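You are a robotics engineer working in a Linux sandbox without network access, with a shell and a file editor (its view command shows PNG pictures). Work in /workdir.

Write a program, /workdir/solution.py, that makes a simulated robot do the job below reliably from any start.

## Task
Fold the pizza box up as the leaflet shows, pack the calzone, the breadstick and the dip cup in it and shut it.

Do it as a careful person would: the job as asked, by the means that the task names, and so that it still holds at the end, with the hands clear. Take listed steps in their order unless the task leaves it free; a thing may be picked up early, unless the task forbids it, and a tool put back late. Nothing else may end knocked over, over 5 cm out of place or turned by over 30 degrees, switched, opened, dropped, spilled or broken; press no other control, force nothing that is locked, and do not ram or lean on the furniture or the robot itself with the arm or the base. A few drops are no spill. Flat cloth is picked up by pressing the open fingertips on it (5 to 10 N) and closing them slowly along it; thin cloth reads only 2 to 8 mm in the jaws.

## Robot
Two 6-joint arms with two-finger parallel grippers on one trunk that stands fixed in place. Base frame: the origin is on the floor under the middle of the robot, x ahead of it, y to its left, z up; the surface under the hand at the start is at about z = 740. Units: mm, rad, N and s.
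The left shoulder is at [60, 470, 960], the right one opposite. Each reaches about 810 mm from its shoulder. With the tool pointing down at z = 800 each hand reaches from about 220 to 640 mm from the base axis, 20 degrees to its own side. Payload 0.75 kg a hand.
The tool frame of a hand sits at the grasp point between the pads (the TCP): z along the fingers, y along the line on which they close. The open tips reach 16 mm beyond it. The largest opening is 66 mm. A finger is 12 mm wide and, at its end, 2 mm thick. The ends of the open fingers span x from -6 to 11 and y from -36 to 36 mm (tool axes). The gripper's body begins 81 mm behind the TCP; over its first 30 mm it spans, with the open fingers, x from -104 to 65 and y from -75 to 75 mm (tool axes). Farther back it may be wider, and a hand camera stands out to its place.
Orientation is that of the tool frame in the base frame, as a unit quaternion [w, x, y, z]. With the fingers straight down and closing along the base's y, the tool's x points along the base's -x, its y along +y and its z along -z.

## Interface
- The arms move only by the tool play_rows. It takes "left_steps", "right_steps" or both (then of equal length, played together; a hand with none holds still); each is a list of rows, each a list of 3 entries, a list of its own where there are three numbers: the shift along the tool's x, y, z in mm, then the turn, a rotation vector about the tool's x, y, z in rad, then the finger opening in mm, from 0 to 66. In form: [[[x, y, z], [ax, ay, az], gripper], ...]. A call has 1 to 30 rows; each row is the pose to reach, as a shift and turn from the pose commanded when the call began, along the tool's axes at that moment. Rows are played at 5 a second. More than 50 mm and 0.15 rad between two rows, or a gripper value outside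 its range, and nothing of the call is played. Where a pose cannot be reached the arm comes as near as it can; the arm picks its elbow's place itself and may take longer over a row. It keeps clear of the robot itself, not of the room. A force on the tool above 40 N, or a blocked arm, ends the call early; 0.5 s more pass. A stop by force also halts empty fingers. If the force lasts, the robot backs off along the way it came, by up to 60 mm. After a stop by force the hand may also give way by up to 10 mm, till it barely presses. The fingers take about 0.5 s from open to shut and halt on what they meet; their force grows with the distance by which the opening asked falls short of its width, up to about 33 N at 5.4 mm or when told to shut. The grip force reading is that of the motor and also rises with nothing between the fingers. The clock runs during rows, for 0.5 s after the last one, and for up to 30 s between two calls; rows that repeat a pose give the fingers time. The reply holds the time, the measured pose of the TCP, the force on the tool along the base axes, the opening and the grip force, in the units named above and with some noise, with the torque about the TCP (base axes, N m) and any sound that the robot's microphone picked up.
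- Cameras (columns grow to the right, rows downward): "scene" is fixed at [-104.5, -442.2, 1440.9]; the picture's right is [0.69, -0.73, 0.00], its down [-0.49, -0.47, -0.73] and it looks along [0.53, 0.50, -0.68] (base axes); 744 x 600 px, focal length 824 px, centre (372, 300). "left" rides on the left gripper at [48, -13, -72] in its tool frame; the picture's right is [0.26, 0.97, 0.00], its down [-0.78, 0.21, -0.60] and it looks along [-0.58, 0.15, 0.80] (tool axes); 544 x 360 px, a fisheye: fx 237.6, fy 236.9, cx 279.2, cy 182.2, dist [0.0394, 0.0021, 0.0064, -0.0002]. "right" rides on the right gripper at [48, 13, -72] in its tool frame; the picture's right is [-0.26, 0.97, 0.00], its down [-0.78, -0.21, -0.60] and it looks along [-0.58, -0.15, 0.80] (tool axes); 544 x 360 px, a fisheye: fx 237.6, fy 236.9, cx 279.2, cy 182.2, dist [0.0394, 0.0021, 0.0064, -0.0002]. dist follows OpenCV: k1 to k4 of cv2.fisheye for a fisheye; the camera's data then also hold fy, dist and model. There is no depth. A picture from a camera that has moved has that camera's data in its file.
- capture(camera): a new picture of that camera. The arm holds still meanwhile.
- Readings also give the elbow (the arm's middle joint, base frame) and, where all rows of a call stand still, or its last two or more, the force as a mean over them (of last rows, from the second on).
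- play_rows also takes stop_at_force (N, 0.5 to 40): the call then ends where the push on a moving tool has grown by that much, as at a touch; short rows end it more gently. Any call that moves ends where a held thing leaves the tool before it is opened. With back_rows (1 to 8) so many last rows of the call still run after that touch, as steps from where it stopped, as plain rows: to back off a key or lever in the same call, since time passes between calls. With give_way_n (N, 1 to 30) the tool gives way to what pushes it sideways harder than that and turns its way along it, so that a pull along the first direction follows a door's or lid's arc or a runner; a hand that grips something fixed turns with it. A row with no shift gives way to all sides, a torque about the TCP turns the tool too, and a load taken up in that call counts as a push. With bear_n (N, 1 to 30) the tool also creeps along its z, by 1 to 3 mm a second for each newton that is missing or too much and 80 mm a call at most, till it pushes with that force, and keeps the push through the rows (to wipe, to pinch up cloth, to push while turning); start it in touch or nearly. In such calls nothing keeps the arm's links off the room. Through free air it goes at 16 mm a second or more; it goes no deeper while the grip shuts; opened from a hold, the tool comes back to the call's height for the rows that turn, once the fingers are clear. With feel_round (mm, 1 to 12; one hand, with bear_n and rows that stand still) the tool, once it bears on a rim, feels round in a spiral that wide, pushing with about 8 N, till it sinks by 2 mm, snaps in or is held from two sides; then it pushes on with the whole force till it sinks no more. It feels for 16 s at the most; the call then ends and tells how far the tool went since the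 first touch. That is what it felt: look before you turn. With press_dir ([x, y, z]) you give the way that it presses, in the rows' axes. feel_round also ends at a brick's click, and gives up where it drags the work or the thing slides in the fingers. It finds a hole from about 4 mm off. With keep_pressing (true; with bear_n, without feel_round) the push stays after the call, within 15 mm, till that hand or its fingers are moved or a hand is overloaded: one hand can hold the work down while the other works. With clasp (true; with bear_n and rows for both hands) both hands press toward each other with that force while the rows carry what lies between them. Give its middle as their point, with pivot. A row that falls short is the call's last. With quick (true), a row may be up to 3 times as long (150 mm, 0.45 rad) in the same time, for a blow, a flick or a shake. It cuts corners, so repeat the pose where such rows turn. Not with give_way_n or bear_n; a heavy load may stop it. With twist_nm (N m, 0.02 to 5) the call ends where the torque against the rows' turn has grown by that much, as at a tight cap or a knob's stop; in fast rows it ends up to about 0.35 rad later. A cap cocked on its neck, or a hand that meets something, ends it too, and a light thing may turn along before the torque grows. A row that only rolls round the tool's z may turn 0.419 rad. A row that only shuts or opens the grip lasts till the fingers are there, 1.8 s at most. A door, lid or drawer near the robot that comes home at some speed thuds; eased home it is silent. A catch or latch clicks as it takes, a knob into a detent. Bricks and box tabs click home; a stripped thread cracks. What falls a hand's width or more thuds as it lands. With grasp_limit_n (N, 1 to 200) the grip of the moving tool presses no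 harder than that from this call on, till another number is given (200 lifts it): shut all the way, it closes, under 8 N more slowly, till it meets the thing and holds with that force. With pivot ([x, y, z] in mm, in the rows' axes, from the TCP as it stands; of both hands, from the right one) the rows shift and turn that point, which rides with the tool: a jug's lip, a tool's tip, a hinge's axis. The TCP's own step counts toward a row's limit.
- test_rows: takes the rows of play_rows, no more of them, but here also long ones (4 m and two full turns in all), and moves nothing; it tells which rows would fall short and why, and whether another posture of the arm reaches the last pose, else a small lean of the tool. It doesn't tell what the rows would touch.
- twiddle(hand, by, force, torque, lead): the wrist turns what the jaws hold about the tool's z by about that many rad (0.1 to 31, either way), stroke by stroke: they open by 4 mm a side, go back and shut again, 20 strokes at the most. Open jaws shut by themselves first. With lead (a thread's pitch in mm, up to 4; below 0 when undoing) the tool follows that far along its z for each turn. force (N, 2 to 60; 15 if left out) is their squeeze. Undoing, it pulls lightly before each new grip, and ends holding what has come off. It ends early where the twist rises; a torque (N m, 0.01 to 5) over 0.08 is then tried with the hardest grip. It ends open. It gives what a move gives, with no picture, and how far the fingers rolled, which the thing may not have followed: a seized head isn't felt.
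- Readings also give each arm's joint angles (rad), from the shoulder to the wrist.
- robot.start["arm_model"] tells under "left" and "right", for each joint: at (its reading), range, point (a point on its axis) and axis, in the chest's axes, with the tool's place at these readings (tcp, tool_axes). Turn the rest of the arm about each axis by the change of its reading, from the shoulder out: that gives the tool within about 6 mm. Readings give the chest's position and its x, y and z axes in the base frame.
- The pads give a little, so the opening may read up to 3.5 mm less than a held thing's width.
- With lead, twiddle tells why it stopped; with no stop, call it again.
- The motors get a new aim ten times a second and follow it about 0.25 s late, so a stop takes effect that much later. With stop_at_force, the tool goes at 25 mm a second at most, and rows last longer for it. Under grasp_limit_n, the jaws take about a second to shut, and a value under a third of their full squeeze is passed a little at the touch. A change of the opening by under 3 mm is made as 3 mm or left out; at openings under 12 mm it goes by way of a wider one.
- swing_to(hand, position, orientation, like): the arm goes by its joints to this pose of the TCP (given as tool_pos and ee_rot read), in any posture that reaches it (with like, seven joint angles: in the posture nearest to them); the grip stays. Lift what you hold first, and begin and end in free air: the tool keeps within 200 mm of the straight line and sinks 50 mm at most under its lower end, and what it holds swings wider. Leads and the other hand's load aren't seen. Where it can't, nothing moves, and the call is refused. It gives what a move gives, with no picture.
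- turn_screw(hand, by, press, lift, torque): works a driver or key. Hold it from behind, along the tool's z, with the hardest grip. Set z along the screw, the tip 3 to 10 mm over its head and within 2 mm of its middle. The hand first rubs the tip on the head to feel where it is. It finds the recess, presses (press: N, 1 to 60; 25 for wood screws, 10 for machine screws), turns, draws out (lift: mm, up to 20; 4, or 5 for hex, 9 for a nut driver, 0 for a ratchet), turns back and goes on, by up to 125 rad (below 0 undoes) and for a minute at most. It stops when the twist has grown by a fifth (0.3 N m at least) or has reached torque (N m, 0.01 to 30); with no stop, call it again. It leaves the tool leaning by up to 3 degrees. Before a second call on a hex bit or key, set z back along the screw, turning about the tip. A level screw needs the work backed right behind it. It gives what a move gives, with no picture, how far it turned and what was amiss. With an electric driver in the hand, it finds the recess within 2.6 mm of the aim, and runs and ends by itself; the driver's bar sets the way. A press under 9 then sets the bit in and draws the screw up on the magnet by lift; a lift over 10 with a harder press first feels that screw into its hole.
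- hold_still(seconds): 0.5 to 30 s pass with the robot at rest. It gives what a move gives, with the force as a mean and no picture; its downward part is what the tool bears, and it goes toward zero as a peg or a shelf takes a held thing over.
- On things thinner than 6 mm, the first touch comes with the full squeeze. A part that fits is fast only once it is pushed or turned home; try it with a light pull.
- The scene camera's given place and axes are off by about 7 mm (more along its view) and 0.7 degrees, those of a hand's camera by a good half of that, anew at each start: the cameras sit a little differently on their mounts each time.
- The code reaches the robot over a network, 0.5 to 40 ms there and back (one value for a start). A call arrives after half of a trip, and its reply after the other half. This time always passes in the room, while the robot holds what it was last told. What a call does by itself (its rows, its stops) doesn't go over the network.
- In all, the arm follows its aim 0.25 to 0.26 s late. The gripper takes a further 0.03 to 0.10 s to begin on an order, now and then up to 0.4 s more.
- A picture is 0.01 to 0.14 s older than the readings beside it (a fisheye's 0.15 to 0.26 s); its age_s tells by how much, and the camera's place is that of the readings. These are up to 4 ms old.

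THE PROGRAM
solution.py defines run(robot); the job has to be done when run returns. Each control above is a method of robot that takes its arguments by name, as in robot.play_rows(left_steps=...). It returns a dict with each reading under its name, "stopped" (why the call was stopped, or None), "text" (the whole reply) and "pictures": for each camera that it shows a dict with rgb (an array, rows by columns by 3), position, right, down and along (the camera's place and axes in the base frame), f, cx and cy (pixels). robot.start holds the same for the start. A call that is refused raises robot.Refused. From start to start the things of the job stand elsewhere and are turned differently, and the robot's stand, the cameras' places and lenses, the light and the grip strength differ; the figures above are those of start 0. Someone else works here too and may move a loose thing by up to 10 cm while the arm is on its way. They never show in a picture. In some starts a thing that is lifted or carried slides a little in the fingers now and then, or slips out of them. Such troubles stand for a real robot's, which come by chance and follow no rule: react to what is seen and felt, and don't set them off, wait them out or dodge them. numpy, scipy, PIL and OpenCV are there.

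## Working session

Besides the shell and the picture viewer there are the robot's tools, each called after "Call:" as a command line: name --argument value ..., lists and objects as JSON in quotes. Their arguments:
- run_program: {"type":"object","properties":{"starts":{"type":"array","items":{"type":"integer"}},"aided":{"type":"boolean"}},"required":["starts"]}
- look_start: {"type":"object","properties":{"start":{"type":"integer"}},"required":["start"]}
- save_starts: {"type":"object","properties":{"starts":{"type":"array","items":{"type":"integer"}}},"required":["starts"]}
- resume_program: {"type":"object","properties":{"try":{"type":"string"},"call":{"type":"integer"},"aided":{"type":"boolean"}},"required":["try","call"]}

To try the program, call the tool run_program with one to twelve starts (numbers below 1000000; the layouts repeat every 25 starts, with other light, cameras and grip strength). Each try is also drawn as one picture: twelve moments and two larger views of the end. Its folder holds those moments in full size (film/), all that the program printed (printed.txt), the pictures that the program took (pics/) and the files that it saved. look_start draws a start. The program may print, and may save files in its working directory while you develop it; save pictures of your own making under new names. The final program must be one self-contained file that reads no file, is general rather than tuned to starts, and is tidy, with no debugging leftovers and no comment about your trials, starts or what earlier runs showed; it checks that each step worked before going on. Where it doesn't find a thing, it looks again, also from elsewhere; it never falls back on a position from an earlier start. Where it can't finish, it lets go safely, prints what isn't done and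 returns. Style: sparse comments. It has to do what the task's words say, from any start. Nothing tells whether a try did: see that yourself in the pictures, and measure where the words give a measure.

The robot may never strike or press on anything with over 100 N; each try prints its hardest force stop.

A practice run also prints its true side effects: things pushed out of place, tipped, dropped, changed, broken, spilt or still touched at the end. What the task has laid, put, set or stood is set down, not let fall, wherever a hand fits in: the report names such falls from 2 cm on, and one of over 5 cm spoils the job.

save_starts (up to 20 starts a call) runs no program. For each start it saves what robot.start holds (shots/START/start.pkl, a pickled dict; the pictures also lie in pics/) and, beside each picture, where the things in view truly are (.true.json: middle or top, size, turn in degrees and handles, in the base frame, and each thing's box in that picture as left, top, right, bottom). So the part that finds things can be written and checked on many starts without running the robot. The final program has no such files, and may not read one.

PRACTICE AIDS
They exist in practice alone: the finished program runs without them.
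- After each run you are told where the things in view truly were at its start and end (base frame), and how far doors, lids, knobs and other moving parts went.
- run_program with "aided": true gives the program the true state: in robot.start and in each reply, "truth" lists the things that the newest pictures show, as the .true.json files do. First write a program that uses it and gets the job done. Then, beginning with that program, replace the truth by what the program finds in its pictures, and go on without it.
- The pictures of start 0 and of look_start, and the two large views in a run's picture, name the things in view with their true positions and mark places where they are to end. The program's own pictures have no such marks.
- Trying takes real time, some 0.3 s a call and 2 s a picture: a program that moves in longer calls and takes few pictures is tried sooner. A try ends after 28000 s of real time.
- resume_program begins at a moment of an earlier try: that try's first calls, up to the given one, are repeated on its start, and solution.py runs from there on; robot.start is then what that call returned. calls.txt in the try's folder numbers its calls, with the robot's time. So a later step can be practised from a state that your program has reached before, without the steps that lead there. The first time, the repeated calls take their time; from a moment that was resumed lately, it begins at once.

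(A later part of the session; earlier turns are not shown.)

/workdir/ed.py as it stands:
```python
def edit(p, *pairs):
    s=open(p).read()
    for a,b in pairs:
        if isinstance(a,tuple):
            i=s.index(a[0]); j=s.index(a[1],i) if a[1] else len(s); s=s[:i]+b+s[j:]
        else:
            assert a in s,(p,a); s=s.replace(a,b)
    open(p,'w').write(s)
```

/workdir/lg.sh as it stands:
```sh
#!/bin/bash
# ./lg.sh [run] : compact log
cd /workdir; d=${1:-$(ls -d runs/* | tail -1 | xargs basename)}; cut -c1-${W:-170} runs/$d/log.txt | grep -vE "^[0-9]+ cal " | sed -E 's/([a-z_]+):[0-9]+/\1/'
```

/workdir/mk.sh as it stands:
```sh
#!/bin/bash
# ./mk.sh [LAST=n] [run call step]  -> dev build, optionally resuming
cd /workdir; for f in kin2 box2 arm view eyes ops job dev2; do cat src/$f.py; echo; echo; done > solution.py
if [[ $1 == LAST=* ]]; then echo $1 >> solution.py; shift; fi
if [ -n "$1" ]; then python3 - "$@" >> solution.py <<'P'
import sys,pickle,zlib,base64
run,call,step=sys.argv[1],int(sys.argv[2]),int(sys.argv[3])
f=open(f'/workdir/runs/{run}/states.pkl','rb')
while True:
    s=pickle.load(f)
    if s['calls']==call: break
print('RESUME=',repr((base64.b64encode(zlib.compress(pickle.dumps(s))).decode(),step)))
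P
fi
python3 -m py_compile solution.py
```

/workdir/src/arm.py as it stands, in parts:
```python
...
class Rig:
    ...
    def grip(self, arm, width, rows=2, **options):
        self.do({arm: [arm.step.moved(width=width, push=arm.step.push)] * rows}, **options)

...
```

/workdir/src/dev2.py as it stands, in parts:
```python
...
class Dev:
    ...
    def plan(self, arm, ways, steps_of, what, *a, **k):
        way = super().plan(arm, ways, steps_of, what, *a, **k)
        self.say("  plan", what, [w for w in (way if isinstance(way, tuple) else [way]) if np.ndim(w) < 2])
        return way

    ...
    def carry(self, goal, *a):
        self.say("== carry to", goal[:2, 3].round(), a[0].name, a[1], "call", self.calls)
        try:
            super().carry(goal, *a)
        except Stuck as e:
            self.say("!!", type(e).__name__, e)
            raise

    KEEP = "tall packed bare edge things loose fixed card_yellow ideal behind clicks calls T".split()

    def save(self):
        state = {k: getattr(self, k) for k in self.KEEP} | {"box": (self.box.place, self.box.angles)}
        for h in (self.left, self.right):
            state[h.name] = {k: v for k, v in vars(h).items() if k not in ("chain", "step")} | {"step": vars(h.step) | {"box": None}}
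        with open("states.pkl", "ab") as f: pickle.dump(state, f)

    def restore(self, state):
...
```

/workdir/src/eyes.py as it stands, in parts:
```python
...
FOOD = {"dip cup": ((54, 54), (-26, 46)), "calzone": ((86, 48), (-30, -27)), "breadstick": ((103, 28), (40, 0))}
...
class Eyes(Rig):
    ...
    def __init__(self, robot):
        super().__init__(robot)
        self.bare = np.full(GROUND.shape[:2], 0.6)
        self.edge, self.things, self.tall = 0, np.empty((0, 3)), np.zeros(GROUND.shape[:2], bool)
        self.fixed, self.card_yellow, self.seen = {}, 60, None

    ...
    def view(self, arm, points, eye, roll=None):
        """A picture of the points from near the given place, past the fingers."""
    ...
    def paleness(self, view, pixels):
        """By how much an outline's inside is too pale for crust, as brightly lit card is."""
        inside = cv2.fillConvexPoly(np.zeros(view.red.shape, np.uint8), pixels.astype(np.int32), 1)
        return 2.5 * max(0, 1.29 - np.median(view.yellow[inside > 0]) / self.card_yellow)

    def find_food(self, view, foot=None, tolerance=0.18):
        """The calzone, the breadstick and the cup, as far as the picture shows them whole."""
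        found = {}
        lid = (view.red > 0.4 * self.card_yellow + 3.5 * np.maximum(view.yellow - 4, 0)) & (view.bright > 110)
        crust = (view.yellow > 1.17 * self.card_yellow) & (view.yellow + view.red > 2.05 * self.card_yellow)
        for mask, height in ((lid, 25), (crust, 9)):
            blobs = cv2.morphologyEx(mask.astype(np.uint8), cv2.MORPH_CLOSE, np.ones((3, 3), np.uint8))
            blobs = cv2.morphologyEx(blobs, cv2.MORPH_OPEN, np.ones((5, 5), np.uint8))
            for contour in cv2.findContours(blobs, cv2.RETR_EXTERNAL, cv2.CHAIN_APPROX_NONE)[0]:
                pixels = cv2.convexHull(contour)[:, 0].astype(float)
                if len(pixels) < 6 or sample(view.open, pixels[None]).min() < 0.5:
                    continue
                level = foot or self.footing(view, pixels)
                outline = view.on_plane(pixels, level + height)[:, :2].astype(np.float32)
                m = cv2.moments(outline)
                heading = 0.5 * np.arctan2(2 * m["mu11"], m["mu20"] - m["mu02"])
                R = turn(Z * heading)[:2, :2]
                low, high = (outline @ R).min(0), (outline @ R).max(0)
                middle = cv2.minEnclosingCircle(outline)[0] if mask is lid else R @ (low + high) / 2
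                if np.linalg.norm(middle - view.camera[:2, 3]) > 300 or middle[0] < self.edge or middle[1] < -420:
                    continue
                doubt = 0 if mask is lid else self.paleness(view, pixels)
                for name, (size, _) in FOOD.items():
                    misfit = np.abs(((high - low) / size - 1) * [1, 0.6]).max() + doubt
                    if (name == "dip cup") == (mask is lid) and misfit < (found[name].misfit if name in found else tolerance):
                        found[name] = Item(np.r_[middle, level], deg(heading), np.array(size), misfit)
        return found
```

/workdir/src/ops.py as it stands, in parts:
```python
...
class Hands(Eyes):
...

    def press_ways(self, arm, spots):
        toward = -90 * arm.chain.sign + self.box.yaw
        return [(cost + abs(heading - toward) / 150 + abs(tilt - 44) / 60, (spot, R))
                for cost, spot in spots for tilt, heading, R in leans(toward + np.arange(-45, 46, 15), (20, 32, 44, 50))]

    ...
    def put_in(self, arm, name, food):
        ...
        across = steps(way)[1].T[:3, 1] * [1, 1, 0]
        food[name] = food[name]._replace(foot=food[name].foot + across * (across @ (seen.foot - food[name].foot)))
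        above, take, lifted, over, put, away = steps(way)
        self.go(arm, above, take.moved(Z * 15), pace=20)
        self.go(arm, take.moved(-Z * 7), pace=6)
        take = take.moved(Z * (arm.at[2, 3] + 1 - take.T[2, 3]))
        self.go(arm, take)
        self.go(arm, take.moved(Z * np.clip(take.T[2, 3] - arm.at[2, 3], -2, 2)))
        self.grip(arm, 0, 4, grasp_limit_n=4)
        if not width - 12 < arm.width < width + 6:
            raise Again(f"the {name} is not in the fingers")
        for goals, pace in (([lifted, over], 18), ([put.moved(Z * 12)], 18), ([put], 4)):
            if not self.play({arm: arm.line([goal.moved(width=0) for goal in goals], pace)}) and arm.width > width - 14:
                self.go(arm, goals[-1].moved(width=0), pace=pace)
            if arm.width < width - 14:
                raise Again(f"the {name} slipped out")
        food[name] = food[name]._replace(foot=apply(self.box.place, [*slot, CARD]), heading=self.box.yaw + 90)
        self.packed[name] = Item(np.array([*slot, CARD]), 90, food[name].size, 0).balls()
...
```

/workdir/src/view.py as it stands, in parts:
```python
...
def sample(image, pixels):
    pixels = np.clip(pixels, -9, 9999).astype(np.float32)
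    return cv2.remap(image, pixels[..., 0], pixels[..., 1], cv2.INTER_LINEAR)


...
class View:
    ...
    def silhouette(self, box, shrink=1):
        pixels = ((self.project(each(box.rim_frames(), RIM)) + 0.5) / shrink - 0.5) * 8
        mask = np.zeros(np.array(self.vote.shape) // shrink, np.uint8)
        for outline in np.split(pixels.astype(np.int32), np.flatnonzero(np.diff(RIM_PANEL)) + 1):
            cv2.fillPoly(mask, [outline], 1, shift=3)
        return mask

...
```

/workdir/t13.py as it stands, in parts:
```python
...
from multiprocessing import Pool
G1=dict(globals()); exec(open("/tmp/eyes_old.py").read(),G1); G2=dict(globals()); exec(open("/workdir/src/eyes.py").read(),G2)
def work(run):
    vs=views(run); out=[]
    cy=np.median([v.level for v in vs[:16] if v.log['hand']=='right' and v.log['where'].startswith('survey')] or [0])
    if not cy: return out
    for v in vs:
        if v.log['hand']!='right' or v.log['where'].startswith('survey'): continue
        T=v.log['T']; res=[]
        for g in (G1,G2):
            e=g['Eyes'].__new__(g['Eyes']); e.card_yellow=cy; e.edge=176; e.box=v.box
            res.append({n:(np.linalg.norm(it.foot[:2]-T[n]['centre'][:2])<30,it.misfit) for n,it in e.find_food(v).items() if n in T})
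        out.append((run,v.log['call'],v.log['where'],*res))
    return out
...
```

```bash
cd /workdir; python3 - <<'P'
from ed import edit
edit('src/eyes.py', ('''                doubt = 0 if mask is lid else self.paleness(view, pixels)
                for name, (size, _) in FOOD.items():
                    misfit = np.abs(((high - low) / size - 1) * [1, 0.6]).max() + doubt
''', '''                doubt = 0 if mask is lid else self.paleness(view, pixels)
                on_box = sample(box, pixels.mean(0)[None, None]).any()
                for name, (size, _) in FOOD.items():
                    misfit = np.abs(((high - low) / size - 1) * [1, 0.6]).max() + doubt + (on_box and name not in self.handled)
'''), ('''        found = {}
        lid = (view.red''', '''        found, box = {}, view.silhouette(self.box)
        lid = (view.red'''),
('''        self.fixed, self.card_yellow, self.seen = {}, 60, None''', '''        self.fixed, self.card_yellow, self.seen, self.handled = {}, 60, None, set()'''))
edit('src/ops.py', ('''        self.grip(arm, 0, 4, grasp_limit_n=4)
''', '''        self.handled.add(name)
        self.grip(arm, 0, 4, grasp_limit_n=4)
'''), ('''        return [(cost + abs(heading - toward) / 150 + abs(tilt - 44) / 60, (spot, R))
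''', '''        return [(cost + abs(heading - toward) / 150 + abs(tilt - 44) / 60 + 0.4 * (abs(R[2, 1]) > 0.1), (spot, R))
'''), ('''    def press_ways(self, arm, spots):
''', '''    def press_ways(self, arm, spots):
        """Ways to press on the card, best with level jaws: one fingertip alone may pierce it."""
'''))
edit('src/dev2.py', ('''KEEP = "tall packed''', '''KEEP = "handled tall packed'''), ('''if np.ndim(w) < 2])
        return way''', '''if np.ndim(w) < 2], *["stacked" for w in (way if isinstance(way, tuple) else []) if np.ndim(w) == 2 and abs(w[2, 1]) > .1])
        return way'''))
P
sed -i 's/e.box=v.box$/e.box=v.box; e.handled={n for n in ("calzone","breadstick","dip cup") if n in T and abs(apply(inv(v.true.place),T[n]["centre"])[:2]).max()<90}/' t13.py; python3 t13.py '094_*' '091_*' '088_*' '087_*' | head -40; cat feas.py | head -70
```

```text
true 1169 false 13
true 1166 false 1
094_start221 321 inspect:925 {'bre': (False, 0.16)} {}
094_start221 655 glance:910 {'cal': (True, 0.15), 'bre': (True, 0.08)} {'bre': (True, 0.08)}
094_start222 260 inspect:925 {'cal': (False, 0.09)} {}
094_start222 266 inspect:925 {'cal': (False, 0.12)} {}
094_start222 492 seek_food:1760 {'cal': (True, 0.07), 'bre': (False, 0.14)} {'cal': (True, 0.07)}
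091_start21 193 glance:915 {'bre': (False, 0.15)} {}
091_start23 139 glance:915 {'cal': (False, 0.13)} {}
091_start30 525 seek_food:1763 {'cal': (False, 0.17), 'bre': (True, 0.18)} {'cal': (False, 0.17), 'bre': (True, 0.18)}
091_start40 311 inspect:930 {'cal': (True, 0.16)} {}
091_start40 315 inspect:930 {'cal': (True, 0.14)} {}
088_start48 184 glance:912 {'cal': (False, 0.12)} {}
087_start13 205 glance:894 {'bre': (False, 0.1)} {}
087_start16 149 glance:894 {'cal': (False, 0.04)} {}
087_start6 254 glance:894 {'cal': (False, 0.09)} {}
087_start6 270 glance:894 {'bre': (False, 0.17), 'cal': (False, 0.03)} {}
"""Offline feasibility of the front-wall work and packing on every layout, with the logged maps and true food."""
from t5 import *
import glob,re
from multiprocessing import Pool
def one(run):
    log=open(f'runs/{run}/log.txt').read(); out=[run[4:]]
    for what,f in (('fold the front',lambda g:g.raise_front(g.right)),("crease the wall's top",lambda g:g.crease_top(g.right)),('roll the inner wall over',lambda g:g.roll(g.right))):
        m=re.search(f'== {what} call (\\d+)',log)
        if m: g=restored(run,int(m[1]))
        else:
            g=restored(run,int(re.search('== fold the front call (\\d+)',log)[1])); g.box=g.box.bent({'front':38,'top':10} if 'top' in what else {'front':13,'top':51})
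            if 'roll' in what: g.ideal=(385,100)
        for item in food_of(g).values():
            for x,y,_,r in item.balls(): g.tall|=np.linalg.norm(S.GROUND[...,:2]-[x,y],axis=2)<r-3
        g.list_things(); g.left.step=g.left.step.moved(); g.right.step=g.right.step.moved()
        g.box=S.Box(g.places()[0],g.box.angles); p0=g.box.place[:2,3]
        arm,ways,steps_of,touch,beside=grab(g,lambda:f(g))
        def ease():
            w=g.choose(arm,ways,steps_of,touch,S.NOTHING); return -1 if w is None else g.merit(arm,steps_of(w),touch,S.NOTHING)
        e=ease(); s=f'{what.split()[0]} {p0.astype(int).tolist()} {e:.1f}'
        if e<0:
            g.settle=lambda t:None; g.make_way(ease); g.box=S.Box(S.pose([*g.ideal,740]),g.box.angles); s+=f'->{np.array(g.ideal).astype(int).tolist()} {ease():.1f}'
        out.append(s.replace(', ',','))
    return ' | '.join(out)
if __name__=='__main__':
    runs={}
    for r in sorted(glob.glob('runs/08[3-8]_start*')):
        if '== fold the front call' in open(r+'/log.txt').read(): runs[int(r.split('start')[-1])%25]=r[5:]
    print(sorted(set(range(25))-set(runs)))
    for s in Pool(2).map(one,[runs[k] for k in sorted(runs)],1):
        if '->' in s or ' 0.0' in s: print(s)
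```

```bash
cd /workdir; W=170 ./lg.sh 094_start200 | sed -n '/== shut the lid/,$p'; grep -h "STOP" runs/094_*/log.txt | sed -E 's/[0-9.]+ N/N/; s/\[.*//' | cut -c1-120 | sort | uniq -c | sort -rn
```

```text
== shut the lid call 565 t 1472
  plan bring the lid over [1]
  plan tuck the flap in [1]
  plan press the front wall []
567 glance r 44/47 s6 d=[-1,-2] 0 
  568 press_front R e[0,0,1] F[-6,-5,2] w29.9/0 
  569 press_front R e[0,-1,-2] F[-4,-2,13] w29.9/0 
  572 shut L e[0,3,-1] F[-5,7,8] w66.0/0 fr=90 ba=90 li=61 nbe=90 fbe=90 fw=87
  573 shut R e[1,1,0] F[7,5,-4] w29.9/0 @=385,94,-1 fr=89 li=62 cal=[351,65,754,-89,0] bre=[424,95,753,-91,0] dip=[358,142,756,-23,0]
  575 shut R e[-1,0,1] F[-6,-6,2] w0.0/18 L e[-3,-3,-2] F[-5,4,4] w66.0/0 @=382,90,-1 cal=[349,61,754,-89,0] bre=[422,91,753,-91,0] dip=[356,138,756,-24,0]
  576 shut R e[-1,0,0] F[-7,-10,4] w0.0/18 L e[-3,-3,-1] F[-2,4,4] w66.0/0 ba=89 li=65 fl=84
  577 shut R e[6,-4,1] F[-7,-12,3] w0.0/17 L e[-2,-2,-1] F[-4,6,6] w66.0/0 @=384,90,-1 ba=87 li=67 fl=105 nbe=89 fbe=89 cal=[350,60,754,-89,0] bre=[423,91,753,-91,0]
  578 shut R e[3,-1,4] F[2,-2,4] w0.0/17 L e[-2,-2,2] F[-5,6,10] w66.0/0 @=384,89,-1 li=70 fl=109
  579 shut R e[2,0,4] F[2,-3,3] w0.0/17 L e[-1,-1,2] F[-6,5,9] w66.0/0 ba=86 li=77 fl=111 fw=88 bre=[423,90,753,-91,0]
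  580 shut R e[2,2,3] F[1,-2,2] w0.0/18 L e[-1,-2,2] F[-2,4,8] w66.0/0 @=384,90,-1 li=82 fl=113 bre=[423,91,753,-91,0] dip=[357,138,756,-23,0]
  581 shut L e[-1,-2,2] F[-8,7,14] w66.0/0 
  582 shut R e[1,2,0] F[8,7,-6] w0.0/17 @=383,91,-1 ba=87 li=87 fl=91 cal=[350,61,754,-89,0] bre=[423,92,753,-91,0] dip=[356,138,755,-23,0]
  583 shut L e[-3,-1,-3] F[-1,0,6] w66.0/0 ba=88 li=92 fl=88 cal=[349,61,754,-89,0] bre=[422,92,753,-90,0] dip=[356,139,755,-23,0]
  584 shut R e[1,0,0] F[1,2,-5] w0.0/17 
  plan press the lid [1]
  STOP press_lid stopped in row 7 (left hand): the held thing left the tool; the commanded pose is now the measured one [0. 0. 1.] [0. 0. 0.]
  589 press_lid L e[-2,1,-4] F[2,-2,1] w63.1/1 li=94 fl=86 nbe=90 fbe=90 bre=[422,92,753,-91,0] dip=[356,139,756,-23,0]
  589 press_lid R e[1,0,1] F[-5,-6,2] w0.0/17 
!! Again a move was cut short
  590 back_off R e[0,1,1] F[-6,-6,3] w13.9/0 nbe=91 fbe=91 dip=[356,138,756,-23,0]
  591 back_off R e[1,1,1] F[7,7,-4] w14.1/0 @=383,90,-1 ns=90 nbe=90 fs=90 fbe=90 bre=[422,91,753,-91,0]
  592 back_off L e[0,1,0] F[-6,2,3] w66.0/0 
  593 back_off L e[0,-1,0] F[3,-2,-6] w66.0/0 fl=85
598 inspect l 400/445 s14 d=[0,1] 0 li=89/94
!! withdraw None
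      2   STOP sweep:1243 stopped in row 3 (left hand): the force on the tool passed its limit at N (the readings are from after
      1   STOP sweep:1243 stopped in row 4 (left hand): the force on the tool passed its limit at N (the readings are from after
      1   STOP press_lid:1593 stopped in row 7 (left hand): the held thing left the tool; the commanded pose is now the measured
      1   STOP level:1144 stopped in row 2 (left hand): the force on the tool passed its limit at N (the readings are from after
      1   STOP bite:1202 stopped in row 2 (left hand): the force on the tool passed its limit at N (the readings are from after 
      1   STOP bite:1199 stopped in row 6 (left hand): the held thing left the tool; the commanded pose is now the measured one 
      1   STOP bite:1196 stopped in row 8 (left hand): the force on the tool passed its limit at N (the readings are from after 
      1   STOP bite:1184 stopped in row 3 (left hand): the force on the tool passed its limit at N (the readings are from after 
```

```bash
cd /workdir; ./mk.sh; echo 'MAXCALL=1100' >> solution.py
```

```text
(no output)
```

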